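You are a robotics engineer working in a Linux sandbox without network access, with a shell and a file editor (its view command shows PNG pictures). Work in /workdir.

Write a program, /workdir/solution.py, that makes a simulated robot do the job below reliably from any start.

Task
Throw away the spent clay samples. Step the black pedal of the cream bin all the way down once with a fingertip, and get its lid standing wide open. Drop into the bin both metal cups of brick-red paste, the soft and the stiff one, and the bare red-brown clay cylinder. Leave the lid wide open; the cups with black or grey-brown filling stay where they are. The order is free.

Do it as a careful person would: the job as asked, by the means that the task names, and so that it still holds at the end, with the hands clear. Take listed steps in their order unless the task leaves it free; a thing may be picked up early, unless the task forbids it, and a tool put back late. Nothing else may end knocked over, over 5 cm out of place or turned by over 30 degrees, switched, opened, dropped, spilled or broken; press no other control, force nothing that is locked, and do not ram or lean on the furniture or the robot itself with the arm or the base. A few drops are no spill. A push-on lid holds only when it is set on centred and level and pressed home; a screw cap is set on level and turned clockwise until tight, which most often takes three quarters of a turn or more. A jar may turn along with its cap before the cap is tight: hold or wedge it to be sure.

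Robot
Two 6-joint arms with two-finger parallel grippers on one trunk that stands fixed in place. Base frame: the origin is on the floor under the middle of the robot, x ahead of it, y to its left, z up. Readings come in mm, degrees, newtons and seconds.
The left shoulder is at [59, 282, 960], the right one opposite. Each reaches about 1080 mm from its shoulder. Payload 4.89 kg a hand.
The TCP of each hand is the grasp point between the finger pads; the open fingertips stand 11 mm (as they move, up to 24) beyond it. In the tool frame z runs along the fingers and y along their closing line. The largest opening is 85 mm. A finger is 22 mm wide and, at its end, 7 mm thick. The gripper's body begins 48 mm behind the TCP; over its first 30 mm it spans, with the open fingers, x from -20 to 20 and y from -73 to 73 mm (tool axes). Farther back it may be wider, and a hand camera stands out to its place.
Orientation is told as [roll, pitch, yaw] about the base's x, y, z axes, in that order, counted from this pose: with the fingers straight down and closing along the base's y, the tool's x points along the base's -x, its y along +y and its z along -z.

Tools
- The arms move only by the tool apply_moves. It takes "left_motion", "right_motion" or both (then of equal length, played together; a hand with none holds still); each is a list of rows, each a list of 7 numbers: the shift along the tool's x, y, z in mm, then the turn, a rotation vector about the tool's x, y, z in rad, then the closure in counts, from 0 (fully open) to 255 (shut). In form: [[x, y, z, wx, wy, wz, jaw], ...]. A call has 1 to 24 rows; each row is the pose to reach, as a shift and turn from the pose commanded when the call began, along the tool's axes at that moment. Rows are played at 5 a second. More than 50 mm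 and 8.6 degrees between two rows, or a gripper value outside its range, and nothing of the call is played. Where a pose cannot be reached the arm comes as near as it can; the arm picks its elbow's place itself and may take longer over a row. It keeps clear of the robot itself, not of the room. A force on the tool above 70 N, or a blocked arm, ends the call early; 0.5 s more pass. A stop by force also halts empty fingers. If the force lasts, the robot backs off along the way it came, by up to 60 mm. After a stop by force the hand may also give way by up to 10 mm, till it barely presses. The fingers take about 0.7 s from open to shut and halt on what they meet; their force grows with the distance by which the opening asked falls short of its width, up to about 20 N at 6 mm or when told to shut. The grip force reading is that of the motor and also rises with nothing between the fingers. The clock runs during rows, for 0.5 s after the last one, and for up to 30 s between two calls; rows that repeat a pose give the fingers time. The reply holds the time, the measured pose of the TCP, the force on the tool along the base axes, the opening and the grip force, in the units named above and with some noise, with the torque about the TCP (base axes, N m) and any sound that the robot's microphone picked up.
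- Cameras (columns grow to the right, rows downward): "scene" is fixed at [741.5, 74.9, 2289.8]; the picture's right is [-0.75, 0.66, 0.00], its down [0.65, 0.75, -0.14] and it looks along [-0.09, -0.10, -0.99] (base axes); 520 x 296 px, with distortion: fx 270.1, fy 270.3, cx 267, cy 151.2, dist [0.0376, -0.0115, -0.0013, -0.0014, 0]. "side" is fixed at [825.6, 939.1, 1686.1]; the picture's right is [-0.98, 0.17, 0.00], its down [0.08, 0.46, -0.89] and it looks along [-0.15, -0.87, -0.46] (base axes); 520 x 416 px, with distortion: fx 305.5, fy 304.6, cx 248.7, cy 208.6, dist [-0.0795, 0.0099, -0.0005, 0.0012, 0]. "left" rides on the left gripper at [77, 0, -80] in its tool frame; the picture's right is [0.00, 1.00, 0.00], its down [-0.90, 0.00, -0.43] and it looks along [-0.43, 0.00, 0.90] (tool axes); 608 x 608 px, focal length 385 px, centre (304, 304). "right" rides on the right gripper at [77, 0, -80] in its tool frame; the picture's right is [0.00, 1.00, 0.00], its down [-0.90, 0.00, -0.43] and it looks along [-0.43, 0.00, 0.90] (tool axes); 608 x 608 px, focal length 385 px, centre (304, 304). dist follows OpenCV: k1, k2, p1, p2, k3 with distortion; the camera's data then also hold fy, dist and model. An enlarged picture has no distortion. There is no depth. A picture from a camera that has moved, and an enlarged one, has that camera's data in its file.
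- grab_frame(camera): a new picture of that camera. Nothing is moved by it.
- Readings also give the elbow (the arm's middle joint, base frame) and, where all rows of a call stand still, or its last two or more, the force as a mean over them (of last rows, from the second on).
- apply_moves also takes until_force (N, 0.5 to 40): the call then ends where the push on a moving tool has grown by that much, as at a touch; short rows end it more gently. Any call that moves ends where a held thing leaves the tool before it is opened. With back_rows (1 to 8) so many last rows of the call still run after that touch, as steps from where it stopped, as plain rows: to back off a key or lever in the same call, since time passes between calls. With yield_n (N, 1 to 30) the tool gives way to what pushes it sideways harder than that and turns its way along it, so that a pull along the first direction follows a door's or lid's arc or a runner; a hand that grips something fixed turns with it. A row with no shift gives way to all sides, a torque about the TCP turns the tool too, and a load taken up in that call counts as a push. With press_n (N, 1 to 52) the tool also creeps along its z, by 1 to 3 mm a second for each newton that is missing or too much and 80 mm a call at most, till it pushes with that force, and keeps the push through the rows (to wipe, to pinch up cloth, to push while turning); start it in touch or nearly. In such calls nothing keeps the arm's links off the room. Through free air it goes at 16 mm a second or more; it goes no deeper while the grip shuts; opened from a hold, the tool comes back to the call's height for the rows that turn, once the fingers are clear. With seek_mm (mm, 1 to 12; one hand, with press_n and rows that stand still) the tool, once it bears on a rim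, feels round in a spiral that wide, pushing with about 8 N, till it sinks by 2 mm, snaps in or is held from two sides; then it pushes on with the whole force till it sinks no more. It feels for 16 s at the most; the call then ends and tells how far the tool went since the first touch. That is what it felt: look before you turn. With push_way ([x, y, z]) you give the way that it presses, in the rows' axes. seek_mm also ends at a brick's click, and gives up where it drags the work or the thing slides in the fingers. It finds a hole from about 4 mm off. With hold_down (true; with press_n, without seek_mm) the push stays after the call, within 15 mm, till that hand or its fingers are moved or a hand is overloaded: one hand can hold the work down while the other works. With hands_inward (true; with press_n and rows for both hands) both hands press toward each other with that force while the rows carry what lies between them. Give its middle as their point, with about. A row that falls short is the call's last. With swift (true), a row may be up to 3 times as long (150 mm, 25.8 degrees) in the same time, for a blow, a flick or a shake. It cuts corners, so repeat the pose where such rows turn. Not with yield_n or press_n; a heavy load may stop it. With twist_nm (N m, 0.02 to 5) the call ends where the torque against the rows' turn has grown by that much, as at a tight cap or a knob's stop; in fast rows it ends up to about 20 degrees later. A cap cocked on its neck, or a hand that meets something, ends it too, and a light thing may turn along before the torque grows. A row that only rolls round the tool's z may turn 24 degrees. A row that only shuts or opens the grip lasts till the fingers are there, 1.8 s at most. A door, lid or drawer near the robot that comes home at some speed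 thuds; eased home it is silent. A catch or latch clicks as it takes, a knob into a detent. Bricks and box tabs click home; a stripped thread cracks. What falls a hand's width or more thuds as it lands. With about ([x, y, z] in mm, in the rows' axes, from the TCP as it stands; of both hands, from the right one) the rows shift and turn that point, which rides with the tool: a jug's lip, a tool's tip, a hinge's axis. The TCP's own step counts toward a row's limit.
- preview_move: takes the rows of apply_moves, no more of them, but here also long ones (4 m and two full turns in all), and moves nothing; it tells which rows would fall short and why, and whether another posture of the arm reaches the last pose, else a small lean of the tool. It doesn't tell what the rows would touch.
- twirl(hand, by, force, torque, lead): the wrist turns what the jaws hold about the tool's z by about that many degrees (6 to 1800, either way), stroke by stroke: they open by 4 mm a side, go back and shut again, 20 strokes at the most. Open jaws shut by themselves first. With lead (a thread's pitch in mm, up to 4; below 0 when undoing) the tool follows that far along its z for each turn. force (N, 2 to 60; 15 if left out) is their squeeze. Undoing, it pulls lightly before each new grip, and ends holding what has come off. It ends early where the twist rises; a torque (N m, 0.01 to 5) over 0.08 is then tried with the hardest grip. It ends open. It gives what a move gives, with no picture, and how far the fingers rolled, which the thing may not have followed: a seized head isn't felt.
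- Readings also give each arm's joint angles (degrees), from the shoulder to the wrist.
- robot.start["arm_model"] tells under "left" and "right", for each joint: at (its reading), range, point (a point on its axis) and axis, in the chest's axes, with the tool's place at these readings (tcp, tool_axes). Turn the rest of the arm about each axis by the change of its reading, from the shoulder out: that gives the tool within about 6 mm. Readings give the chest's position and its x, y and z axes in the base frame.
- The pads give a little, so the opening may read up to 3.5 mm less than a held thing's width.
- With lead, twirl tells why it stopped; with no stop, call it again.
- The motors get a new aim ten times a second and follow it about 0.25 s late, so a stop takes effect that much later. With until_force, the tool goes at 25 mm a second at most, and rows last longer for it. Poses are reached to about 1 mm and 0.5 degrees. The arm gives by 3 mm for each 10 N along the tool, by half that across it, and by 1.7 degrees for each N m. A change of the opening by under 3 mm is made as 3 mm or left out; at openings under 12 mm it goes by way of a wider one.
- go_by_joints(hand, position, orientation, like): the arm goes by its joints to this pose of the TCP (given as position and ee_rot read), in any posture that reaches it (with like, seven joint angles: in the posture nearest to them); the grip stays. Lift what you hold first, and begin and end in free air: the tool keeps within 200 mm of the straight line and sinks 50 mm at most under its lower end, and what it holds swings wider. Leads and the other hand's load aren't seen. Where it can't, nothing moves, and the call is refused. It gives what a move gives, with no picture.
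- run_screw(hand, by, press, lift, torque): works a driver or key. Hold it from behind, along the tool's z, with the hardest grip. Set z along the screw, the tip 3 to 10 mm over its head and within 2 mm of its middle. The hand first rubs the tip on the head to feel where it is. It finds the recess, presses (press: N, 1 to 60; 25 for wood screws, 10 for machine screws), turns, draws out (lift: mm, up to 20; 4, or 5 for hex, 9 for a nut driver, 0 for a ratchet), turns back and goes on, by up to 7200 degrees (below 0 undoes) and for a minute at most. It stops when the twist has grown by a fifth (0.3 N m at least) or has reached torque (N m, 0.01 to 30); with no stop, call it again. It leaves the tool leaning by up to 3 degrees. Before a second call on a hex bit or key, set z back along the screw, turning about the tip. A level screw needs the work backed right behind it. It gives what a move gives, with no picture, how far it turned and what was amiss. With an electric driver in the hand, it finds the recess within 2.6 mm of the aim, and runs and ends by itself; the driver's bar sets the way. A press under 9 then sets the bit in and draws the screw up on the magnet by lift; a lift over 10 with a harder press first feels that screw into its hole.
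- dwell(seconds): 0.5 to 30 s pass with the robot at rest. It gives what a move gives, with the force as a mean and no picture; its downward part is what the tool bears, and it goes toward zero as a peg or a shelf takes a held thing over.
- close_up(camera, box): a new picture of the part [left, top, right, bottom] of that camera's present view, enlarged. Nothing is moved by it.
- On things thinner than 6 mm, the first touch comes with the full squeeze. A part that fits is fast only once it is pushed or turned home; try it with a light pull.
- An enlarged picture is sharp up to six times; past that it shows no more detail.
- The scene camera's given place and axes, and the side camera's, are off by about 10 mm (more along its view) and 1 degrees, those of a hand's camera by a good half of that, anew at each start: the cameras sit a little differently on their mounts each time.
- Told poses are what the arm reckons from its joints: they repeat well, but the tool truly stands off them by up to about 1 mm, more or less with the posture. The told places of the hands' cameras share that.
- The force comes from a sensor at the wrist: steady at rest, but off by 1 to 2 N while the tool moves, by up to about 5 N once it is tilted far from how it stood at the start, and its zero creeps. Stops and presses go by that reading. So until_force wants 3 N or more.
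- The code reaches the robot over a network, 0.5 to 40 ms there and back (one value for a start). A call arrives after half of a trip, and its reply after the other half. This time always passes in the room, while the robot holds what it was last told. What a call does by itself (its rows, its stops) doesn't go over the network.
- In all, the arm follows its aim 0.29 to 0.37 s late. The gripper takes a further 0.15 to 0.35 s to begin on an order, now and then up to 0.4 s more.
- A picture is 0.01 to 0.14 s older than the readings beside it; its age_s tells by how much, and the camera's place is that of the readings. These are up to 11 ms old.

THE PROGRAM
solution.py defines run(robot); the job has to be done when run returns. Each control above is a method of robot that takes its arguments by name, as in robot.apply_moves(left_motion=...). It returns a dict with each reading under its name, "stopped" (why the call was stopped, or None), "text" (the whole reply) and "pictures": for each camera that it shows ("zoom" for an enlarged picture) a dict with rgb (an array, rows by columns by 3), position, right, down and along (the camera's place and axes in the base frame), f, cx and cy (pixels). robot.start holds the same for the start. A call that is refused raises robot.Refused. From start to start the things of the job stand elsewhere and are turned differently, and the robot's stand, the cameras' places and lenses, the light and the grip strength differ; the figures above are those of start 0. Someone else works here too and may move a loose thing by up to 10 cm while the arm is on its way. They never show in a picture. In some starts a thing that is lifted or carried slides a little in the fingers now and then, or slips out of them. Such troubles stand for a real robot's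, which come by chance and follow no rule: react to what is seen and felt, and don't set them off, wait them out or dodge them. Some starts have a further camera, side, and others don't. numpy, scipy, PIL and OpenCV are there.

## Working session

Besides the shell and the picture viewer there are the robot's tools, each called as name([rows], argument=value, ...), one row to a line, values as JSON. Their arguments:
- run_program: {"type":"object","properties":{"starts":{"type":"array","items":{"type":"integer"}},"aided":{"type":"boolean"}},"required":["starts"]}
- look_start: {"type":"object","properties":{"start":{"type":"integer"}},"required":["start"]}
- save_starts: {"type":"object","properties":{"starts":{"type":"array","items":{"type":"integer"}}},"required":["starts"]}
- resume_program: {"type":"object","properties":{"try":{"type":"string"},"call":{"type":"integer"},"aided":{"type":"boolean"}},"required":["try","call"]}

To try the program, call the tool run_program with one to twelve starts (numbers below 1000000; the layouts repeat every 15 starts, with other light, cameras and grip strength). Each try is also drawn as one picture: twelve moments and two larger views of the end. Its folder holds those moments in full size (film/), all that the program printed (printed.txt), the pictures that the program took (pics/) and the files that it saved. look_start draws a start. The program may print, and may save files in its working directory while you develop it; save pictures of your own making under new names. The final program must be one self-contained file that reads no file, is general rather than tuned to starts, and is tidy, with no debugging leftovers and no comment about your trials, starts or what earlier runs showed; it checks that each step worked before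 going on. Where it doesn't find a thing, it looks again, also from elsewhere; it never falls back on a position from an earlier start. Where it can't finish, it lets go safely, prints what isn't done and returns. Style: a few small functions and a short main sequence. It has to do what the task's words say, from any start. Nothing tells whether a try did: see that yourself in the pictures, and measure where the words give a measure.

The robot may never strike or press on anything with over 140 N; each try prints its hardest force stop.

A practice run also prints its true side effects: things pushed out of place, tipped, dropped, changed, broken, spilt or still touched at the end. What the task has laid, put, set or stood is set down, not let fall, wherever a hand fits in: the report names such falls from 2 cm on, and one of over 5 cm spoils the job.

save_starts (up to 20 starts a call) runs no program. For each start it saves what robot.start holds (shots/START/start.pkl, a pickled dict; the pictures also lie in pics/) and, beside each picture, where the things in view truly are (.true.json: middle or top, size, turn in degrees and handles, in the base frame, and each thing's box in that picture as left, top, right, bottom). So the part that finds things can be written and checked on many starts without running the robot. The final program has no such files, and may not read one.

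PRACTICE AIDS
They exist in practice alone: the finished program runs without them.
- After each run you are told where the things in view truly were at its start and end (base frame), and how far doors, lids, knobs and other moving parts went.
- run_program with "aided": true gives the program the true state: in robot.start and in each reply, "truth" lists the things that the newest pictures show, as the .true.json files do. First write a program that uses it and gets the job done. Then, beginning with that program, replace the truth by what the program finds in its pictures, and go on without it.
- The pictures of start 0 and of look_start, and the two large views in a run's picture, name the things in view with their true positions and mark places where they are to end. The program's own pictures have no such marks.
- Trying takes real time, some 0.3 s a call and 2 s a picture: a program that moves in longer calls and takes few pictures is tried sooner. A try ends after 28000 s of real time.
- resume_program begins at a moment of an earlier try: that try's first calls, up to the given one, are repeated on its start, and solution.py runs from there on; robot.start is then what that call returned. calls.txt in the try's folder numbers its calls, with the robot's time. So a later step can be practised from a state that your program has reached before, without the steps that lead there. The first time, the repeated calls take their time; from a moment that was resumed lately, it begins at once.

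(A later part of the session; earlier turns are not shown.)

run_program(starts=[17,18,24,20,16,23], aided=true)

```text
start 17: the program crashed; ended at 128 s after 62 calls; force stops 0; side effects: none; picture: runs/010_start17/film.png
truly, at the start (base frame, mm): pedal middle [875.0, -177.0, 909.0], turned to -0.0 degrees (shut 0.0, open 6.0); pedal bin lid middle [840.0, -32.0, 1233.0], turned to -0.0 degrees (shut 0.0, open 94.0); stiff paste cup middle [778.0, 270.0, 895.0], turned -48.0 degrees; pedal bin middle [840.0, -31.0, 1042.0], turned 13.0 degrees; stiff clay core middle [829.0, 513.0, 908.0], turned 46.0 degrees; soft paste cup middle [1047.0, 240.0, 899.0], turned 165.0 degrees
truly, at the end (base frame, mm): pedal middle [862.0, -166.0, 909.0], turned to -0.0 degrees (shut 0.0, open 6.0); pedal bin lid middle [845.0, -18.0, 1233.0], turned to -0.0 degrees (shut 0.0, open 94.0); stiff paste cup middle [799.0, -36.0, 1282.0], turned -67.0 degrees; pedal bin middle [845.0, -17.0, 1042.0], turned 7.0 degrees; stiff clay core middle [829.0, 513.0, 908.0], turned 46.0 degrees; soft paste cup middle [1047.0, 240.0, 899.0], turned 165.0 degrees; sealant penetrometer cone middle [1200.0, -55.0, 1181.0], slid to 0.0 (shut 0.0, open 35.0); sealant penetrometer head middle [1224.0, -52.0, 1334.0], slid to 0.0 (shut 0.0, open 88.0)
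truly, parts that move: pedal turns from 0 (shut) to 6 (open) degrees: -0 at the start, -0 to 6.5 on the way, -0 at the end; pedal bin lid turns from 0 (shut) to 94 (open) degrees: -0 at the start, -0 to 68.2 on the way, -0 at the end; sealant penetrometer power switch turns from -7 (shut) to 7 (open) degrees: 7 at the start, 7 to 7 on the way, 7 at the end; sealant penetrometer zero button slides from 0 (shut) to 4 (open) mm: -0 at the start, -0 to -0 on the way, -0 at the end; sealant penetrometer start button slides from 0 (shut) to 4 (open) mm: -0 at the start, -0 to -0 on the way, -0 at the end; sealant penetrometer cone slides from 0 (shut) to 35 (open) mm: 0 at the start, 0 to 0 on the way, 0 at the end; bath cabinet left drawer slides from 0 (shut) to 360 (open) mm: 0 at the start, 0 to 0 on the way, 0 at the end; bath cabinet right drawer slides from 0 (shut) to 360 (open) mm: 0 at the start, 0 to 0 on the way, 0 at the end
on the tool changed by as much as was asked; the commanded pose now lies on the row's line, as far along as the tool got {'pedal': 5.1, 'pedal bin lid': 53.1} []
push 9 75.2 left [712.6, -5.2, 1380.7] [0.3, -64.9, 27.6] F [1.3, 2.2, -2.5] w 0.0 stop stopped in row 3 (left hand): the force on the tool changed by as much as was asked; the commanded pose now lies on the row's line, as far along as the tool got {'pedal': 4.8, 'pedal bin lid': 50.2} []
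back 77.0 left [724.0, -44.1, 1378.8] [-0.6, -65.2, 28.4] F [0.9, 2.1, -2.8] w 0.0 stop None {'pedal': 4.5, 'pedal bin lid': 47.4} []
released 87.5 right [876.8, -189.5, 985.6] [-0.1, -35.3, 103.3] F [0.9, -1.1, 2.0] w 0.0 stop None {'pedal': -0.0, 'pedal bin lid': -0.0} ['heard: thud']
stiff paste cup grasp 20.0 [778. 270. 904.]
hover 102.4 left [767.4, 271.0, 1041.1] [0.1, -19.8, -0.9] F [0.7, 0.8, -1.2] w 85.3 stop None {'pedal': -0.0, 'pedal bin lid': -0.0} []
down 107.3 left [778.3, 269.8, 904.1] [-0.1, -20.2, -0.8] F [0.9, 0.6, -0.5] w 85.3 stop None {'pedal': -0.0, 'pedal bin lid': -0.0} []
grip 109.5 left [778.2, 269.9, 904.0] [0.0, -20.1, -0.8] F [0.4, 0.5, -0.6] w 62.1 stop None {'pedal': -0.0, 'pedal bin lid': -0.0} []
lifted 111.8 left [767.9, 269.9, 1042.2] [0.1, -20.0, -1.3] F [1.0, 0.8, -4.3] w 62.1 stop None {'pedal': -0.0, 'pedal bin lid': -0.0} []
over 125.0 left [795.5, -33.9, 1284.4] [0.5, -35.2, -22.1] F [0.4, 5.4, 30.3] w 62.1 stop None {'pedal': -0.0, 'pedal bin lid': -0.0} []
let go 127.9 left [796.9, -34.4, 1284.4] [0.5, -35.1, -22.1] F [0.8, 0.6, -0.9] w 85.3 stop None {'pedal': -0.0, 'pedal bin lid': -0.0} []
stiff clay core grasp 20.0 [829. 513. 926.]
Traceback (most recent call last):
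  File "solution.py", line 345, in run
    try: job(robot)
         ~~~^^^^^^^
  File "solution.py", line 407, in job
    go(rig,h,hover(p)); rep(rig,h,'hover'); T.update(snap(rig,'hover '+n,h))
    ~~^^^^^^^^^^^^^^^^
  File "solution.py", line 339, in go
    st=rig.travel(h,p)
  File "solution.py", line 230, in travel
    for pose in self.route(hand, goal) or self.detour(hand, goal):
                                          ~~~~~~~~~~~^^^^^^^^^^^^
  File "solution.py", line 236, in detour
    raise GiveUp(f'no clear way for the {hand} arm')
<run_path>.GiveUp: no clear way for the left arm

start 18: the program ran to its end; ended at 167 s after 86 calls; force stops 0; side effects: none; picture: runs/010_start18/film.png
truly, at the start (base frame, mm): pedal middle [546.0, 201.0, 909.0], turned to -0.0 degrees (shut 0.0, open 6.0); pedal bin lid middle [643.0, 314.0, 1233.0], turned to -0.0 degrees (shut 0.0, open 94.0); stiff paste cup middle [269.0, 695.0, 895.0], turned -64.0 degrees; pedal bin middle [644.0, 315.0, 1042.0], turned -41.0 degrees; stiff clay core middle [398.0, 735.0, 908.0], turned -74.0 degrees; soft paste cup middle [543.0, 765.0, 899.0], turned 78.0 degrees
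truly, at the end (base frame, mm): pedal middle [546.0, 202.0, 909.0], turned to -0.0 degrees (shut 0.0, open 6.0); pedal bin lid middle [741.0, 427.0, 1344.0], turned to 94.0 degrees (shut 0.0, open 94.0); stiff paste cup middle [719.0, 313.0, 919.0], turned -126.0 degrees; pedal bin middle [644.0, 315.0, 1042.0], turned -41.0 degrees; stiff clay core middle [614.0, 304.0, 932.0], turned -115.0 degrees; soft paste cup middle [625.0, 384.0, 919.0], turned -103.0 degrees
truly, parts that move: pedal turns from 0 (shut) to 6 (open) degrees: -0 at the start, -0 to 6.5 on the way, -0 at the end; pedal bin lid turns from 0 (shut) to 94 (open) degrees: -0 at the start, -0 to 94 on the way, 94 at the end; sealant penetrometer head slides from 0 (shut) to 88 (open) mm: 0 at the start, 0 to 0 on the way, 0 at the end; sealant penetrometer power switch turns from -7 (shut) to 7 (open) degrees: 7 at the start, 7 to 7 on the way, 7 at the end; sealant penetrometer zero button slides from 0 (shut) to 4 (open) mm: -0 at the start, -0 to -0 on the way, -0 at the end; sealant penetrometer start button slides from 0 (shut) to 4 (open) mm: -0 at the start, -0 to -0 on the way, -0 at the end; bath cabinet left drawer slides from 0 (shut) to 360 (open) mm: 0 at the start, 0 to 0 on the way, 0 at the end; bath cabinet right drawer slides from 0 (shut) to 360 (open) mm: 0 at the start, 0 to 0 on the way, 0 at the end
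p None {'pedal': -0.0, 'pedal bin lid': 94.0} []
down 97.8 left [268.8, 695.3, 904.5] [0.3, 0.3, 63.4] F [-0.1, -0.3, 0.5] w 85.2 stop None {'pedal': -0.0, 'pedal bin lid': 94.0} []
grip 100.0 left [268.7, 695.4, 904.5] [0.3, 0.3, 63.4] F [-0.1, 0.4, 0.6] w 63.2 stop None {'pedal': -0.0, 'pedal bin lid': 94.0} []
lifted 102.2 left [268.8, 694.6, 1043.8] [-0.1, -0.1, 62.9] F [-0.5, -0.5, -3.2] w 63.2 stop None {'pedal': -0.0, 'pedal bin lid': 94.0} []
over 109.8 left [643.6, 315.0, 1283.3] [0.1, -35.2, 3.4] F [-2.5, 2.3, -2.6] w 62.0 stop None {'pedal': -0.0, 'pedal bin lid': 94.0} []
let go 111.9 left [643.5, 315.1, 1283.3] [0.1, -35.2, 3.4] F [-1.9, 2.4, 0.6] w 85.2 stop None {'pedal': -0.0, 'pedal bin lid': 94.0} ['heard: thud']
stiff clay core grasp 20.0 [398. 735. 926.]
hover 119.8 left [392.2, 726.6, 1063.8] [0.1, -19.8, 53.1] F [-0.4, 0.6, -0.1] w 85.2 stop None {'pedal': -0.0, 'pedal bin lid': 94.0} []
down 124.5 left [398.1, 735.1, 926.0] [-0.2, -20.1, 53.2] F [0.2, 1.2, 0.4] w 85.2 stop None {'pedal': -0.0, 'pedal bin lid': 94.0} []
grip 126.7 left [398.0, 735.2, 926.0] [-0.2, -20.1, 53.2] F [0.5, 1.0, 0.8] w 37.6 stop None {'pedal': -0.0, 'pedal bin lid': 94.0} []
lifted 128.9 left [392.3, 727.1, 1064.7] [-0.2, -20.1, 53.6] F [0.0, 0.9, -1.6] w 37.6 stop None {'pedal': -0.0, 'pedal bin lid': 94.0} []
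over 135.9 left [644.0, 315.3, 1282.3] [0.2, -35.1, 3.1] F [-1.9, 2.3, -0.8] w 37.6 stop None {'pedal': -0.0, 'pedal bin lid': 94.0} []
let go 138.2 left [644.2, 315.3, 1282.2] [0.2, -35.1, 3.1] F [-1.7, 2.4, 0.6] w 84.8 stop None {'pedal': -0.0, 'pedal bin lid': 94.0} ['heard: thud']
soft paste cup grasp 20.0 [543. 765. 908.]
hover 144.9 left [535.1, 758.1, 1045.5] [-0.1, -20.1, 45.1] F [-0.3, 1.2, 0.3] w 84.8 stop None {'pedal': -0.0, 'pedal bin lid': 94.0} []
down 149.6 left [542.9, 765.3, 908.4] [-0.1, -20.1, 45.1] F [-0.3, 1.4, 0.3] w 84.8 stop None {'pedal': -0.0, 'pedal bin lid': 94.0} []
grip 151.7 left [543.6, 764.5, 908.4] [0.0, -20.2, 45.0] F [-0.4, 1.7, 0.6] w 64.0 stop None {'pedal': -0.0, 'pedal bin lid': 94.0} []
lifted 154.0 left [535.9, 758.1, 1046.2] [0.3, -19.8, 44.9] F [0.0, 1.1, -3.8] w 63.6 stop None {'pedal': -0.0, 'pedal bin lid': 94.0} []
over 161.0 left [643.9, 314.5, 1282.7] [0.1, -35.4, 3.2] F [-2.2, 2.5, -2.9] w 62.4 stop None {'pedal': -0.0, 'pedal bin lid': 94.0} []
let go 163.1 left [644.0, 314.6, 1283.1] [0.1, -35.4, 3.2] F [-2.4, 2.2, 0.9] w 84.8 stop None {'pedal': -0.0, 'pedal bin lid': 94.0} ['heard: thud, thud']

start 24: the program crashed; ended at 140 s after 70 calls; force stops 0; side effects: none; picture: runs/010_start24/film.png
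truly, at the start (base frame, mm): pedal middle [744.0, -304.0, 909.0], turned to -0.0 degrees (shut 0.0, open 6.0); pedal bin lid middle [740.0, -155.0, 1233.0], turned to -0.0 degrees (shut 0.0, open 94.0); stiff paste cup middle [654.0, 35.0, 895.0], turned 124.0 degrees; pedal bin middle [740.0, -154.0, 1042.0], turned 2.0 degrees; stiff clay core middle [623.0, 127.0, 908.0], turned 141.0 degrees; soft paste cup middle [926.0, 86.0, 899.0], turned 176.0 degrees
truly, at the end (base frame, mm): pedal middle [741.0, -302.0, 909.0], turned to -0.0 degrees (shut 0.0, open 6.0); pedal bin lid middle [739.0, -4.0, 1344.0], turned to 94.0 degrees (shut 0.0, open 94.0); stiff paste cup middle [683.0, -117.0, 926.0], turned 129.0 degrees; pedal bin middle [740.0, -152.0, 1042.0], turned 1.0 degrees; stiff clay core middle [791.0, -202.0, 913.0], turned 65.0 degrees; soft paste cup middle [926.0, 86.0, 899.0], turned 176.0 degrees; sealant penetrometer cone middle [1050.0, -155.0, 1181.0], slid to 0.0 (shut 0.0, open 35.0); sealant penetrometer power switch middle [899.0, -237.0, 973.0], turned to 7.0 degrees (shut -7.0, open 7.0); sealant penetrometer head middle [1074.0, -152.0, 1334.0], slid to 0.0 (shut 0.0, open 88.0); joint sealant tin middle [1050.0, -155.0, 1060.0], turned 180.0 degrees
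truly, parts that move: pedal turns from 0 (shut) to 6 (open) degrees: -0 at the start, -0 to 6.5 on the way, -0 at the end; pedal bin lid turns from 0 (shut) to 94 (open) degrees: -0 at the start, -0 to 94 on the way, 94 at the end; sealant penetrometer power switch turns from -7 (shut) to 7 (open) degrees: 7 at the start, 7 to 7 on the way, 7 at the end; sealant penetrometer zero button slides from 0 (shut) to 4 (open) mm: -0 at the start, -0 to -0 on the way, -0 at the end; sealant penetrometer start button slides from 0 (shut) to 4 (open) mm: -0 at the start, -0 to -0 on the way, -0 at the end; sealant penetrometer cone slides from 0 (shut) to 35 (open) mm: 0 at the start, 0 to 0 on the way, 0 at the end; bath cabinet left drawer slides from 0 (shut) to 360 (open) mm: 0 at the start, 0 to 0 on the way, 0 at the end; bath cabinet right drawer slides from 0 (shut) to 360 (open) mm: 0 at the start, 0 to 0 on the way, 0 at the end
d': 94.0} []
down 101.2 left [623.6, 126.7, 925.8] [0.1, -20.3, -15.2] F [0.2, -0.9, 0.8] w 85.1 stop None {'pedal': -0.0, 'pedal bin lid': 94.0} []
grip 103.9 left [623.6, 126.9, 925.8] [0.1, -20.3, -15.2] F [0.0, -0.7, 0.6] w 38.1 stop None {'pedal': -0.0, 'pedal bin lid': 94.0} []
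lifted 106.1 left [612.6, 129.2, 1064.4] [-0.1, -19.9, -15.6] F [-0.2, -1.1, -1.5] w 38.1 stop None {'pedal': -0.0, 'pedal bin lid': 94.0} []
over 112.9 left [695.9, -149.1, 1282.6] [0.2, -35.0, -32.6] F [1.3, -0.9, -1.7] w 38.1 stop None {'pedal': -0.0, 'pedal bin lid': 94.0} []
let go 115.0 left [696.0, -149.1, 1282.8] [0.1, -35.1, -32.6] F [1.1, 0.0, 0.5] w 85.1 stop None {'pedal': -0.0, 'pedal bin lid': 94.0} ['heard: thud']
stiff paste cup grasp 20.0 [654.  35. 904.]
hover 121.5 left [644.4, 39.0, 1042.2] [-0.2, -19.8, -22.8] F [-0.8, -0.9, 0.3] w 85.1 stop None {'pedal': -0.0, 'pedal bin lid': 94.0} []
down 126.3 left [654.4, 35.0, 904.0] [0.0, -20.1, -22.4] F [0.2, -0.9, -0.1] w 85.1 stop None {'pedal': -0.0, 'pedal bin lid': 94.0} []
grip 128.8 left [654.4, 35.1, 904.2] [0.1, -20.1, -22.5] F [-0.7, -1.4, -0.2] w 64.1 stop None {'pedal': -0.0, 'pedal bin lid': 94.0} []
lifted 131.1 left [644.3, 38.6, 1041.8] [0.1, -20.1, -22.5] F [-0.4, -1.6, -3.3] w 64.1 stop None {'pedal': -0.0, 'pedal bin lid': 94.0} []
over 137.6 left [695.6, -149.8, 1282.2] [0.0, -35.1, -32.6] F [1.0, -1.2, -3.7] w 64.1 stop None {'pedal': -0.0, 'pedal bin lid': 94.0} []
let go 139.5 left [695.1, -150.0, 1282.8] [0.0, -35.1, -32.6] F [0.2, -1.3, -0.2] w 85.1 stop None {'pedal': -0.0, 'pedal bin lid': 94.0} ['heard: thud']
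soft paste cup grasp 20.0 [926.  86. 908.]
Traceback (most recent call last):
  File "solution.py", line 345, in run
    try: job(robot)
         ~~~^^^^^^^
  File "solution.py", line 407, in job
    go(rig,h,hover(p)); rep(rig,h,'hover'); T.update(snap(rig,'hover '+n,h))
    ~~^^^^^^^^^^^^^^^^
  File "solution.py", line 339, in go
    st=rig.travel(h,p)
  File "solution.py", line 230, in travel
    for pose in self.route(hand, goal) or self.detour(hand, goal):
                                          ~~~~~~~~~~~^^^^^^^^^^^^
  File "solution.py", line 236, in detour
    raise GiveUp(f'no clear way for the {hand} arm')
<run_path>.GiveUp: no clear way for the left arm

start 20: the program ran to its end; ended at 174 s after 86 calls; force stops 0; side effects: none; picture: runs/010_start20/film.png
truly, at the start (base frame, mm): pedal middle [630.0, -250.0, 909.0], turned to -0.0 degrees (shut 0.0, open 6.0); pedal bin lid middle [779.0, -250.0, 1233.0], turned to -0.0 degrees (shut 0.0, open 94.0); stiff paste cup middle [826.0, 131.0, 895.0], turned 11.0 degrees; pedal bin middle [780.0, -250.0, 1042.0], turned -90.0 degrees; stiff clay core middle [703.0, 328.0, 908.0], turned 115.0 degrees; soft paste cup middle [986.0, 126.0, 899.0], turned -1.0 degrees
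truly, at the end (base frame, mm): pedal middle [631.0, -251.0, 909.0], turned to -0.0 degrees (shut 0.0, open 6.0); pedal bin lid middle [929.0, -250.0, 1344.0], turned to 94.0 degrees (shut 0.0, open 94.0); stiff paste cup middle [842.0, -218.0, 926.0], turned -46.0 degrees; pedal bin middle [781.0, -250.0, 1042.0], turned -90.0 degrees; stiff clay core middle [777.0, -160.0, 913.0], turned -89.0 degrees; soft paste cup middle [795.0, -282.0, 919.0], turned -22.0 degrees
truly, parts that move: pedal turns from 0 (shut) to 6 (open) degrees: -0 at the start, -0 to 6.5 on the way, -0 at the end; pedal bin lid turns from 0 (shut) to 94 (open) degrees: -0 at the start, -0 to 94 on the way, 94 at the end; sealant penetrometer power switch turns from -7 (shut) to 7 (open) degrees: 7 at the start, 7 to 7 on the way, 7 at the end; sealant penetrometer zero button slides from 0 (shut) to 4 (open) mm: -0 at the start, -0 to -0 on the way, -0 at the end; sealant penetrometer start button slides from 0 (shut) to 4 (open) mm: -0 at the start, -0 to -0 on the way, -0 at the end; bath cabinet left drawer slides from 0 (shut) to 360 (open) mm: 0 at the start, 0 to 0 on the way, 0 at the end; sealant penetrometer head slides from 0 (shut) to 88 (open) mm: 0 at the start, 0 to 0 on the way, 0 at the end; sealant penetrometer cone slides from 0 (shut) to 35 (open) mm: 0 at the start, 0 to 0 on the way, 0 at the end
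00.8 left [702.9, 328.1, 925.9] [0.0, -19.9, 4.2] F [-1.3, -0.3, -0.5] w 85.1 stop None {'pedal': -0.0, 'pedal bin lid': 94.0} []
grip 103.2 left [702.9, 328.1, 925.8] [0.0, -19.9, 4.2] F [-1.9, -0.6, -0.5] w 38.1 stop None {'pedal': -0.0, 'pedal bin lid': 94.0} []
lifted 105.5 left [693.0, 327.5, 1064.5] [0.0, -19.9, 4.2] F [-1.2, -0.2, -2.8] w 38.1 stop None {'pedal': -0.0, 'pedal bin lid': 94.0} []
over 113.2 left [763.5, -238.1, 1283.3] [-0.2, -55.2, -36.5] F [-2.8, -1.2, -3.2] w 38.1 stop None {'pedal': -0.0, 'pedal bin lid': 94.0} []
let go 115.8 left [763.4, -237.9, 1283.8] [-0.2, -55.3, -36.5] F [-2.8, -1.4, -1.7] w 85.1 stop None {'pedal': -0.0, 'pedal bin lid': 94.0} ['heard: thud']
stiff paste cup grasp 20.0 [826. 131. 904.]
hover 122.4 left [815.2, 134.2, 1042.2] [0.2, -19.9, -11.2] F [-1.1, -0.8, -0.9] w 85.1 stop None {'pedal': -0.0, 'pedal bin lid': 94.0} []
down 127.3 left [825.2, 130.8, 904.1] [0.2, -19.9, -11.2] F [-1.0, -0.4, -0.7] w 85.1 stop None {'pedal': -0.0, 'pedal bin lid': 94.0} []
grip 129.2 left [825.1, 130.9, 904.1] [0.2, -19.9, -11.2] F [-2.1, -0.8, -0.6] w 63.3 stop None {'pedal': -0.0, 'pedal bin lid': 94.0} []
lifted 131.6 left [816.7, 133.5, 1042.3] [-0.3, -20.1, -11.0] F [-1.6, -0.2, -4.4] w 63.3 stop None {'pedal': -0.0, 'pedal bin lid': 94.0} []
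over 138.0 left [763.9, -237.7, 1282.7] [0.5, -55.0, -36.8] F [-2.6, -1.7, -4.7] w 63.3 stop None {'pedal': -0.0, 'pedal bin lid': 94.0} []
let go 140.2 left [763.9, -237.6, 1282.6] [0.5, -55.0, -36.8] F [-3.0, -1.6, -0.9] w 84.7 stop None {'pedal': -0.0, 'pedal bin lid': 94.0} ['heard: thud, thud']
soft paste cup grasp 19.5 [986. 126. 908.]
hover 147.0 left [973.2, 127.7, 1044.4] [-0.1, -25.1, -9.7] F [-2.0, -1.1, -0.6] w 84.7 stop None {'pedal': -0.0, 'pedal bin lid': 94.0} []
down 151.7 left [986.4, 126.1, 908.6] [-0.1, -24.9, -9.4] F [-1.5, -0.9, -0.7] w 84.7 stop None {'pedal': -0.0, 'pedal bin lid': 94.0} []
grip 153.9 left [986.5, 126.2, 908.7] [-0.1, -24.9, -9.4] F [-1.9, -1.4, -0.8] w 63.3 stop None {'pedal': -0.0, 'pedal bin lid': 94.0} []
lifted 156.2 left [973.5, 127.8, 1044.9] [-0.1, -24.9, -9.4] F [-1.9, -0.8, -4.7] w 63.3 stop None {'pedal': -0.0, 'pedal bin lid': 94.0} []
over 163.1 left [763.4, -238.6, 1282.7] [0.4, -55.1, -36.9] F [-3.0, -1.8, -4.8] w 63.3 stop None {'pedal': -0.0, 'pedal bin lid': 94.0} []
let go 165.1 left [763.4, -238.6, 1282.7] [0.4, -55.1, -36.9] F [-3.1, -1.7, -1.4] w 85.1 stop None {'pedal': -0.0, 'pedal bin lid': 94.0} ['heard: thud']

start 16: the program ran to its end; ended at 173 s after 89 calls; force stops 0; side effects: none; picture: runs/010_start16/film.png
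truly, at the start (base frame, mm): pedal middle [630.0, -200.0, 909.0], turned to -0.0 degrees (shut 0.0, open 6.0); pedal bin lid middle [779.0, -200.0, 1233.0], turned to -0.0 degrees (shut 0.0, open 94.0); stiff paste cup middle [819.0, -16.0, 895.0], turned 8.0 degrees; pedal bin middle [780.0, -200.0, 1042.0], turned -90.0 degrees; stiff clay core middle [824.0, 415.0, 908.0], turned 165.0 degrees; soft paste cup middle [945.0, 189.0, 899.0], turned -160.0 degrees
truly, at the end (base frame, mm): pedal middle [630.0, -200.0, 909.0], turned to -0.0 degrees (shut 0.0, open 6.0); pedal bin lid middle [928.0, -200.0, 1344.0], turned to 94.0 degrees (shut 0.0, open 94.0); stiff paste cup middle [853.0, -239.0, 919.0], turned -1.0 degrees; pedal bin middle [780.0, -200.0, 1042.0], turned -90.0 degrees; stiff clay core middle [710.0, -176.0, 913.0], turned 44.0 degrees; soft paste cup middle [792.0, -222.0, 919.0], turned 144.0 degrees
truly, parts that move: pedal turns from 0 (shut) to 6 (open) degrees: -0 at the start, -0 to 6.5 on the way, -0 at the end; pedal bin lid turns from 0 (shut) to 94 (open) degrees: -0 at the start, -0 to 94 on the way, 94 at the end; sealant penetrometer head slides from 0 (shut) to 88 (open) mm: 0 at the start, 0 to 0 on the way, 0 at the end; sealant penetrometer cone slides from 0 (shut) to 35 (open) mm: 0 at the start, 0 to 0 on the way, 0 at the end; sealant penetrometer start button slides from 0 (shut) to 4 (open) mm: -0 at the start, -0 to -0 on the way, -0 at the end; sealant penetrometer zero button slides from 0 (shut) to 4 (open) mm: -0 at the start, -0 to -0 on the way, -0 at the end; sealant penetrometer power switch turns from -7 (shut) to 7 (open) degrees: 7 at the start, 7 to 7 on the way, 7 at the end; bath cabinet left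 drawer slides from 0 (shut) to 360 (open) mm: 0 at the start, 0 to 0 on the way, 0 at the end
down 105.4 left [823.4, 414.9, 925.1] [-0.1, -20.1, 9.6] F [-0.5, 0.2, 0.8] w 84.8 stop None {'pedal': -0.0, 'pedal bin lid': 94.0} []
grip 107.8 left [823.5, 414.9, 925.1] [-0.1, -20.1, 9.6] F [-0.6, 0.1, 1.4] w 38.0 stop None {'pedal': -0.0, 'pedal bin lid': 94.0} []
lifted 110.0 left [814.4, 413.0, 1064.6] [0.0, -19.7, 10.1] F [-0.4, -0.2, -1.4] w 38.0 stop None {'pedal': -0.0, 'pedal bin lid': 94.0} []
over 117.6 left [779.9, -200.0, 1283.1] [-0.1, -55.0, -33.7] F [-0.6, 0.8, -0.5] w 38.0 stop None {'pedal': -0.0, 'pedal bin lid': 94.0} []
let go 119.7 left [780.1, -199.8, 1283.4] [-0.1, -55.0, -33.7] F [-0.8, 0.7, 0.8] w 85.2 stop None {'pedal': -0.0, 'pedal bin lid': 94.0} ['heard: thud']
stiff paste cup grasp 18.666666666666668 [819. -16. 904.]
hover 125.4 left [813.2, -6.4, 1042.0] [0.1, -19.7, -61.3] F [0.2, 0.6, 0.3] w 85.2 stop None {'pedal': -0.0, 'pedal bin lid': 94.0} []
down 129.8 left [819.2, -16.4, 903.9] [-0.2, -20.1, -61.7] F [0.1, 0.3, 0.3] w 85.2 stop None {'pedal': -0.0, 'pedal bin lid': 94.0} []
grip 131.7 left [819.2, -16.4, 903.8] [-0.2, -20.1, -61.7] F [-0.1, 0.0, 0.7] w 62.8 stop None {'pedal': -0.0, 'pedal bin lid': 94.0} []
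lifted 133.9 left [813.3, -7.4, 1042.6] [0.2, -19.8, -61.3] F [-0.3, 0.4, -3.5] w 62.8 stop None {'pedal': -0.0, 'pedal bin lid': 94.0} []
over 139.7 left [779.8, -200.0, 1282.7] [-0.3, -55.2, -33.4] F [-0.8, 0.4, -2.3] w 62.8 stop None {'pedal': -0.0, 'pedal bin lid': 94.0} []
let go 141.5 left [779.4, -200.1, 1282.8] [-0.3, -55.2, -33.4] F [-0.7, 0.6, 1.2] w 85.2 stop None {'pedal': -0.0, 'pedal bin lid': 94.0} ['heard: thud, thud']
soft paste cup grasp 20.0 [945. 189. 908.]
hover 147.8 left [936.2, 190.6, 1046.6] [0.2, -20.4, -6.3] F [-0.5, -0.1, 1.1] w 85.2 stop None {'pedal': -0.0, 'pedal bin lid': 94.0} []
down 152.5 left [944.6, 189.5, 907.6] [0.1, -19.9, -6.3] F [-1.1, 0.1, 1.1] w 85.2 stop None {'pedal': -0.0, 'pedal bin lid': 94.0} []
grip 154.5 left [944.6, 189.6, 907.7] [0.1, -19.9, -6.0] F [-1.2, 0.7, 1.4] w 63.6 stop None {'pedal': -0.0, 'pedal bin lid': 94.0} []
lifted 156.7 left [935.3, 189.5, 1046.5] [0.1, -19.9, -6.0] F [-0.6, 0.2, -2.8] w 63.6 stop None {'pedal': -0.0, 'pedal bin lid': 94.0} []
over 163.3 left [779.2, -199.8, 1283.9] [-0.3, -55.1, -33.5] F [-0.6, 0.5, -2.3] w 62.4 stop None {'pedal': -0.0, 'pedal bin lid': 94.0} []
let go 165.1 left [779.3, -199.7, 1283.9] [-0.3, -55.1, -33.5] F [-0.7, 0.6, 1.0] w 84.8 stop None {'pedal': -0.0, 'pedal bin lid': 94.0} ['heard: thud, thud']

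start 23: the program ran to its end; ended at 182 s after 89 calls; force stops 0; side effects: none; picture: runs/010_start23/film.png
truly, at the start (base frame, mm): pedal middle [630.0, -200.0, 909.0], turned to -0.0 degrees (shut 0.0, open 6.0); pedal bin lid middle [779.0, -200.0, 1233.0], turned to -0.0 degrees (shut 0.0, open 94.0); stiff paste cup middle [745.0, 147.0, 895.0], turned -75.0 degrees; pedal bin middle [780.0, -200.0, 1042.0], turned -90.0 degrees; stiff clay core middle [882.0, 375.0, 908.0], turned 47.0 degrees; soft paste cup middle [977.0, 186.0, 899.0], turned 68.0 degrees
truly, at the end (base frame, mm): pedal middle [629.0, -200.0, 909.0], turned to -0.0 degrees (shut 0.0, open 6.0); pedal bin lid middle [927.0, -200.0, 1344.0], turned to 94.0 degrees (shut 0.0, open 94.0); stiff paste cup middle [837.0, -228.0, 919.0], turned -110.0 degrees; pedal bin middle [779.0, -200.0, 1042.0], turned -90.0 degrees; stiff clay core middle [689.0, -180.0, 932.0], turned 62.0 degrees; soft paste cup middle [748.0, -211.0, 926.0], turned -138.0 degrees
truly, parts that move: pedal turns from 0 (shut) to 6 (open) degrees: -0 at the start, -0 to 6.5 on the way, -0 at the end; pedal bin lid turns from 0 (shut) to 94 (open) degrees: -0 at the start, -0 to 94 on the way, 94 at the end; sealant penetrometer head slides from 0 (shut) to 88 (open) mm: 0 at the start, 0 to 0 on the way, 0 at the end; sealant penetrometer cone slides from 0 (shut) to 35 (open) mm: 0 at the start, 0 to 0 on the way, 0 at the end; sealant penetrometer start button slides from 0 (shut) to 4 (open) mm: -0 at the start, -0 to -0 on the way, -0 at the end; sealant penetrometer zero button slides from 0 (shut) to 4 (open) mm: -0 at the start, -0 to -0 on the way, -0 at the end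; sealant penetrometer power switch turns from -7 (shut) to 7 (open) degrees: 7 at the start, 7 to 7 on the way, 7 at the end; bath cabinet left drawer slides from 0 (shut) to 360 (open) mm: 0 at the start, 0 to 0 on the way, 0 at the end
'pedal': -0.0, 'pedal bin lid': 94.0} []
down 109.4 left [745.5, 147.0, 904.6] [0.1, -19.9, -11.4] F [-0.1, 0.0, 0.7] w 84.9 stop None {'pedal': -0.0, 'pedal bin lid': 94.0} []
grip 111.6 left [745.4, 146.9, 904.7] [0.1, -19.9, -11.5] F [0.8, 0.5, 0.5] w 63.9 stop None {'pedal': -0.0, 'pedal bin lid': 94.0} []
lifted 113.9 left [734.6, 149.9, 1041.4] [-0.3, -20.1, -10.9] F [1.0, 0.1, -3.3] w 63.9 stop None {'pedal': -0.0, 'pedal bin lid': 94.0} []
over 120.3 left [780.3, -200.4, 1283.4] [-0.5, -55.2, -33.3] F [2.3, 3.5, -1.1] w 63.9 stop None {'pedal': -0.0, 'pedal bin lid': 94.0} []
let go 122.3 left [780.3, -200.3, 1283.5] [-0.5, -55.2, -33.3] F [2.5, 3.1, 1.7] w 85.2 stop None {'pedal': -0.0, 'pedal bin lid': 94.0} ['heard: thud']
stiff clay core grasp 20.0 [882. 375. 926.]
hover 129.8 left [871.3, 374.4, 1064.1] [0.2, -20.0, 6.6] F [0.6, -0.4, 0.7] w 85.2 stop None {'pedal': -0.0, 'pedal bin lid': 94.0} []
down 134.7 left [881.8, 375.1, 925.5] [0.2, -20.0, 6.6] F [0.3, -0.3, 0.8] w 85.2 stop None {'pedal': -0.0, 'pedal bin lid': 94.0} []
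grip 137.1 left [881.8, 374.8, 925.6] [-0.2, -19.8, 6.4] F [0.6, 0.7, 1.1] w 38.1 stop None {'pedal': -0.0, 'pedal bin lid': 94.0} []
lifted 139.4 left [871.8, 374.2, 1064.5] [0.3, -20.1, 6.2] F [-0.1, -0.5, -1.4] w 38.1 stop None {'pedal': -0.0, 'pedal bin lid': 94.0} []
over 146.8 left [780.5, -200.2, 1282.5] [0.4, -54.8, -34.0] F [1.8, 2.7, -0.2] w 38.1 stop None {'pedal': -0.0, 'pedal bin lid': 94.0} []
let go 149.1 left [780.6, -200.4, 1282.5] [0.4, -54.8, -34.0] F [2.3, 2.8, 1.5] w 84.9 stop None {'pedal': -0.0, 'pedal bin lid': 94.0} ['heard: thud']
soft paste cup grasp 20.0 [977. 186. 908.]
hover 155.9 left [965.9, 187.0, 1045.9] [0.0, -19.9, -6.0] F [0.0, -0.6, 0.6] w 84.9 stop None {'pedal': -0.0, 'pedal bin lid': 94.0} []
down 160.7 left [976.8, 186.0, 907.8] [0.0, -19.9, -6.0] F [0.2, -0.2, 1.1] w 84.9 stop None {'pedal': -0.0, 'pedal bin lid': 94.0} []
grip 162.9 left [976.7, 186.3, 908.3] [0.0, -19.9, -6.1] F [0.2, 1.0, 1.1] w 62.0 stop None {'pedal': -0.0, 'pedal bin lid': 94.0} []
lifted 165.2 left [967.2, 187.3, 1045.3] [0.0, -20.0, -5.5] F [0.1, 0.0, -3.0] w 62.0 stop None {'pedal': -0.0, 'pedal bin lid': 94.0} []
over 172.0 left [780.4, -200.5, 1283.1] [-0.2, -55.2, -33.7] F [2.0, 2.7, -0.9] w 62.0 stop None {'pedal': -0.0, 'pedal bin lid': 94.0} []
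let go 173.9 left [780.6, -200.4, 1283.1] [-0.3, -55.2, -33.7] F [1.9, 2.6, 1.9] w 85.2 stop None {'pedal': -0.0, 'pedal bin lid': 94.0} ['heard: thud']
```

```bash
cd /workdir && cut -c1-190 runs/010_start17/printed.txt | head -40; echo; cut -c1-190 runs/010_start24/printed.txt | head -36
```

```text
rest 3.2 left [329.9, 429.8, 1300.1] [0.0, 0.0, 0.0] F [0.1, -0.4, -0.4] w 85.3 stop None {'pedal': -0.0, 'pedal bin lid': -0.0} []
rest 6.3 right [330.0, -430.2, 1299.3] [0.1, 0.0, 0.0] F [0.8, 0.3, -1.4] w 85.3 stop None {'pedal': -0.0, 'pedal bin lid': -0.0} []
look 0 left 20.0
look 11.5 left [567.4, -20.9, 1344.7] [0.1, -19.5, -1.9] F [1.0, 0.6, -1.4] w 85.3 stop None {'pedal': -0.0, 'pedal bin lid': -0.0} []
look 65 right 20.0
look 21.1 right [715.5, -274.2, 1345.7] [-0.1, -19.5, 62.8] F [-0.1, -0.6, 0.5] w 85.3 stop None {'pedal': -0.0, 'pedal bin lid': -0.0} []
look -65 left 18.0
look 30.0 left [711.4, 209.0, 1345.1] [-0.4, -19.5, -56.8] F [0.4, 0.1, -0.1] w 85.3 stop None {'pedal': -0.0, 'pedal bin lid': -0.0} []
opening 2.206779534562481 right
above 42.7 right [883.8, -228.3, 1069.3] [-0.3, -35.1, 102.9] F [1.1, -0.7, 2.1] w 0.0 stop None {'pedal': -0.0, 'pedal bin lid': -0.0} []
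 45.1 right [877.7, -190.1, 955.8] [0.2, -34.7, 103.2] F [1.4, -1.3, 2.3] w 0.0 stop None {'pedal': -0.0, 'pedal bin lid': -0.0} []
touch 47.7 right [877.7, -190.4, 939.7] [0.2, -34.8, 103.2] F [0.5, -1.9, 3.3] w 0.0 stop stopped in row 10 (right hand): the force on the tool changed by as much as was asked; the commanded
down 50.4 right [877.7, -190.3, 921.0] [0.0, -34.9, 103.3] F [-0.8, -0.3, 11.6] w 0.0 stop None {'pedal': 4.2, 'pedal bin lid': 44.1} ['heard: click']
more 51.8 right [877.6, -190.0, 917.4] [0.0, -34.9, 103.3] F [0.1, -0.6, 11.5] w 0.0 stop None {'pedal': 5.0, 'pedal bin lid': 52.5} []
more 53.1 right [877.7, -189.7, 914.1] [0.1, -34.9, 103.3] F [0.3, -0.2, 9.3] w 0.0 stop None {'pedal': 5.8, 'pedal bin lid': 60.5} []
more 54.4 right [877.7, -189.7, 911.1] [0.1, -34.9, 103.2] F [0.6, -0.5, 8.1] w 0.0 stop None {'pedal': 6.5, 'pedal bin lid': 68.1} []
more 55.7 right [877.7, -189.7, 911.0] [0.0, -34.9, 103.3] F [0.3, -0.8, 13.0] w 0.0 stop None {'pedal': 6.5, 'pedal bin lid': 68.2} []
push 0.3697995768749829
before push 63.1 left [722.3, -44.0, 1379.5] [0.5, -65.0, 27.6] F [-8.5, 1.5, -0.7] w 0.0 stop None {'pedal': 5.5, 'pedal bin lid': 58.0} []
push 0 64.5 left [719.3, -33.1, 1380.0] [0.1, -65.1, 28.0] F [-8.3, 0.2, -0.5] w 0.0 stop None {'pedal': 5.7, 'pedal bin lid': 59.5} []
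push 1 65.8 left [716.3, -22.3, 1381.2] [0.0, -65.2, 28.0] F [-9.9, -1.5, 1.8] w 0.0 stop None {'pedal': 5.9, 'pedal bin lid': 61.4} []
push 2 67.0 left [714.0, -20.5, 1381.3] [0.0, -65.3, 28.1] F [-6.0, 1.1, -3.0] w 0.0 stop stopped in row 3 (left hand): the force on the tool changed by as much as was asked; the commanded p
push 3 68.6 left [711.8, -11.5, 1381.0] [-0.1, -65.2, 28.0] F [-1.6, 1.1, -2.8] w 0.0 stop stopped in row 3 (left hand): the force on the tool changed by as much as was asked; the commanded 
push 4 69.7 left [712.0, -11.6, 1381.2] [-0.1, -65.2, 28.0] F [-2.1, 1.1, -2.8] w 0.0 stop stopped in row 3 (left hand): the force on the tool changed by as much as was asked; the commanded 
push 5 70.8 left [712.2, -11.6, 1380.8] [0.0, -65.2, 28.0] F [-2.0, 1.0, -1.9] w 0.0 stop stopped in row 3 (left hand): the force on the tool changed by as much as was asked; the commanded p
push 6 72.0 left [712.1, -9.5, 1380.9] [-0.5, -65.3, 28.4] F [-2.0, 1.5, -2.9] w 0.0 stop stopped in row 3 (left hand): the force on the tool changed by as much as was asked; the commanded p
push 7 73.0 left [712.0, -8.8, 1380.8] [-0.7, -65.2, 28.4] F [-1.7, 1.3, -2.5] w 0.0 stop stopped in row 3 (left hand): the force on the tool changed by as much as was asked; the commanded p
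push 8 74.1 left [712.0, -7.7, 1380.2] [0.4, -64.8, 27.4] F [-2.2, 1.5, -2.8] w 0.0 stop stopped in row 3 (left hand): the force on the tool changed by as much as was asked; the commanded po
push 9 75.2 left [712.6, -5.2, 1380.7] [0.3, -64.9, 27.6] F [1.3, 2.2, -2.5] w 0.0 stop stopped in row 3 (left hand): the force on the tool changed by as much as was asked; the commanded pos
back 77.0 left [724.0, -44.1, 1378.8] [-0.6, -65.2, 28.4] F [0.9, 2.1, -2.8] w 0.0 stop None {'pedal': 4.5, 'pedal bin lid': 47.4} []
released 87.5 right [876.8, -189.5, 985.6] [-0.1, -35.3, 103.3] F [0.9, -1.1, 2.0] w 0.0 stop None {'pedal': -0.0, 'pedal bin lid': -0.0} ['heard: thud']
stiff paste cup grasp 20.0 [778. 270. 904.]
hover 102.4 left [767.4, 271.0, 1041.1] [0.1, -19.8, -0.9] F [0.7, 0.8, -1.2] w 85.3 stop None {'pedal': -0.0, 'pedal bin lid': -0.0} []
down 107.3 left [778.3, 269.8, 904.1] [-0.1, -20.2, -0.8] F [0.9, 0.6, -0.5] w 85.3 stop None {'pedal': -0.0, 'pedal bin lid': -0.0} []
grip 109.5 left [778.2, 269.9, 904.0] [0.0, -20.1, -0.8] F [0.4, 0.5, -0.6] w 62.1 stop None {'pedal': -0.0, 'pedal bin lid': -0.0} []
lifted 111.8 left [767.9, 269.9, 1042.2] [0.1, -20.0, -1.3] F [1.0, 0.8, -4.3] w 62.1 stop None {'pedal': -0.0, 'pedal bin lid': -0.0} []
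over 125.0 left [795.5, -33.9, 1284.4] [0.5, -35.2, -22.1] F [0.4, 5.4, 30.3] w 62.1 stop None {'pedal': -0.0, 'pedal bin lid': -0.0} []
let go 127.9 left [796.9, -34.4, 1284.4] [0.5, -35.1, -22.1] F [0.8, 0.6, -0.9] w 85.3 stop None {'pedal': -0.0, 'pedal bin lid': -0.0} []
stiff clay core grasp 20.0 [829. 513. 926.]
Traceback (most recent call last):

rest 3.1 left [329.9, 429.9, 1300.0] [-0.1, 0.0, 0.0] F [-0.2, -1.3, -0.1] w 85.1 stop None {'pedal': -0.0, 'pedal bin lid': -0.0} []
rest 6.2 right [330.3, -430.0, 1300.0] [0.0, 0.1, 0.0] F [0.5, -0.2, 0.2] w 85.1 stop None {'pedal': -0.0, 'pedal bin lid': -0.0} []
look 0 left 20.0
look 11.5 left [472.7, -98.1, 1345.0] [0.1, -19.3, -11.7] F [0.2, -1.1, 0.1] w 85.1 stop None {'pedal': -0.0, 'pedal bin lid': -0.0} []
look 65 right 20.0
look 20.5 right [576.7, -373.6, 1345.4] [0.0, -19.7, 53.3] F [-0.8, -1.7, -1.1] w 85.1 stop None {'pedal': -0.0, 'pedal bin lid': -0.0} []
look -65 left 20.0
look 28.9 left [678.4, 112.9, 1344.8] [-0.1, -19.4, -76.4] F [0.9, -0.7, 0.4] w 85.1 stop None {'pedal': -0.0, 'pedal bin lid': -0.0} []
opening 3.3006881993000143 right
above 39.5 right [747.1, -356.7, 1070.5] [0.0, -35.1, 91.7] F [1.2, -1.5, -1.6] w 0.0 stop None {'pedal': -0.0, 'pedal bin lid': -0.0} []
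 41.8 right [745.7, -317.3, 955.1] [0.0, -35.1, 92.2] F [1.7, -2.0, -0.1] w 0.0 stop None {'pedal': -0.0, 'pedal bin lid': -0.0} []
touch 44.3 right [745.8, -316.8, 939.7] [-0.1, -35.1, 92.2] F [0.6, -1.6, 0.7] w 0.0 stop stopped in row 10 (right hand): the force on the tool changed by as much as was asked; the commanded
down 47.0 right [745.8, -317.0, 920.1] [-0.2, -35.3, 92.3] F [-0.5, -0.1, 9.4] w 0.0 stop None {'pedal': 4.4, 'pedal bin lid': 46.3} ['heard: click']
more 48.2 right [745.6, -316.8, 917.3] [-0.2, -35.3, 92.3] F [-0.1, -0.4, 8.7] w 0.0 stop None {'pedal': 5.0, 'pedal bin lid': 52.8} []
more 49.5 right [745.9, -316.7, 914.6] [-0.2, -35.2, 92.3] F [-0.1, -1.0, 7.4] w 0.0 stop None {'pedal': 5.7, 'pedal bin lid': 59.5} []
more 50.7 right [746.1, -316.7, 910.9] [-0.2, -35.3, 92.3] F [0.7, 0.6, 6.0] w 0.0 stop None {'pedal': 6.5, 'pedal bin lid': 67.8} []
more 52.0 right [746.1, -316.7, 910.6] [-0.2, -35.3, 92.3] F [-1.0, -1.0, 11.3] w 0.0 stop None {'pedal': 6.5, 'pedal bin lid': 68.2} []
push 1.3642619993636496
before push 59.1 left [622.2, -144.6, 1373.3] [-0.2, -80.0, 17.1] F [-1.6, -1.5, -1.5] w 0.0 stop None {'pedal': 6.5, 'pedal bin lid': 68.2} []
push 0 60.4 left [621.4, -133.3, 1373.3] [-0.1, -80.0, 17.0] F [-1.2, -1.6, -1.5] w 0.0 stop None {'pedal': 6.5, 'pedal bin lid': 68.2} []
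push 1 61.7 left [621.4, -122.1, 1373.4] [-0.3, -80.0, 17.2] F [-1.2, -2.0, -2.2] w 0.0 stop None {'pedal': 6.5, 'pedal bin lid': 68.2} []
push 2 62.9 left [620.9, -110.3, 1373.5] [-0.2, -80.0, 17.0] F [-0.9, -1.9, -2.1] w 0.0 stop None {'pedal': 6.5, 'pedal bin lid': 68.3} []
push 3 64.2 left [620.2, -98.9, 1373.3] [-0.2, -80.1, 17.1] F [-1.5, -2.4, -2.1] w 0.0 stop None {'pedal': 6.5, 'pedal bin lid': 72.0} []
push 4 65.4 left [619.7, -86.8, 1373.1] [-0.1, -80.0, 17.0] F [-1.5, -2.8, -1.6] w 0.0 stop None {'pedal': 6.5, 'pedal bin lid': 75.9} []
push 5 66.7 left [618.9, -75.6, 1374.0] [-0.3, -80.0, 17.1] F [-1.3, -2.1, -2.0] w 0.0 stop None {'pedal': 6.5, 'pedal bin lid': 79.9} []
push 6 68.1 left [618.7, -63.8, 1373.4] [-0.3, -80.0, 17.2] F [-1.2, -1.6, -1.8] w 0.0 stop None {'pedal': 6.5, 'pedal bin lid': 84.0} []
push 7 69.3 left [618.0, -52.2, 1373.5] [-0.4, -80.1, 17.2] F [-1.6, -1.4, -0.7] w 0.0 stop None {'pedal': 6.5, 'pedal bin lid': 88.1} []
push 8 70.6 left [617.5, -40.7, 1373.0] [-0.2, -80.0, 17.1] F [-1.4, -2.3, -1.6] w 0.0 stop None {'pedal': 6.5, 'pedal bin lid': 92.2} []
push 9 71.8 left [618.2, -35.5, 1374.2] [-0.6, -80.0, 17.5] F [-2.1, -3.1, -0.7] w 0.0 stop stopped in row 3 (left hand): the force on the tool changed by as much as was asked; the commanded
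back 73.9 left [622.1, -145.4, 1371.6] [0.0, -80.0, 16.9] F [-1.5, -1.2, -1.4] w 0.0 stop None {'pedal': 6.5, 'pedal bin lid': 94.0} []
released 84.3 right [745.8, -317.1, 980.5] [-0.1, -35.1, 92.2] F [1.2, -2.6, -2.0] w 0.0 stop None {'pedal': -0.0, 'pedal bin lid': 94.0} []
stiff clay core grasp 20.0 [623. 127. 926.]
hover 96.4 left [613.0, 129.4, 1063.8] [-0.1, -19.9, -15.6] F [-0.3, -1.5, -0.1] w 85.1 stop None {'pedal': -0.0, 'pedal bin lid': 94.0} []
down 101.2 left [623.6, 126.7, 925.8] [0.1, -20.3, -15.2] F [0.2, -0.9, 0.8] w 85.1 stop None {'pedal': -0.0, 'pedal bin lid': 94.0} []
grip 103.9 left [623.6, 126.9, 925.8] [0.1, -20.3, -15.2] F [0.0, -0.7, 0.6] w 38.1 stop None {'pedal': -0.0, 'pedal bin lid': 94.0} []
lifted 106.1 left [612.6, 129.2, 1064.4] [-0.1, -19.9, -15.6] F [-0.2, -1.1, -1.5] w 38.1 stop None {'pedal': -0.0, 'pedal bin lid': 94.0} []
```

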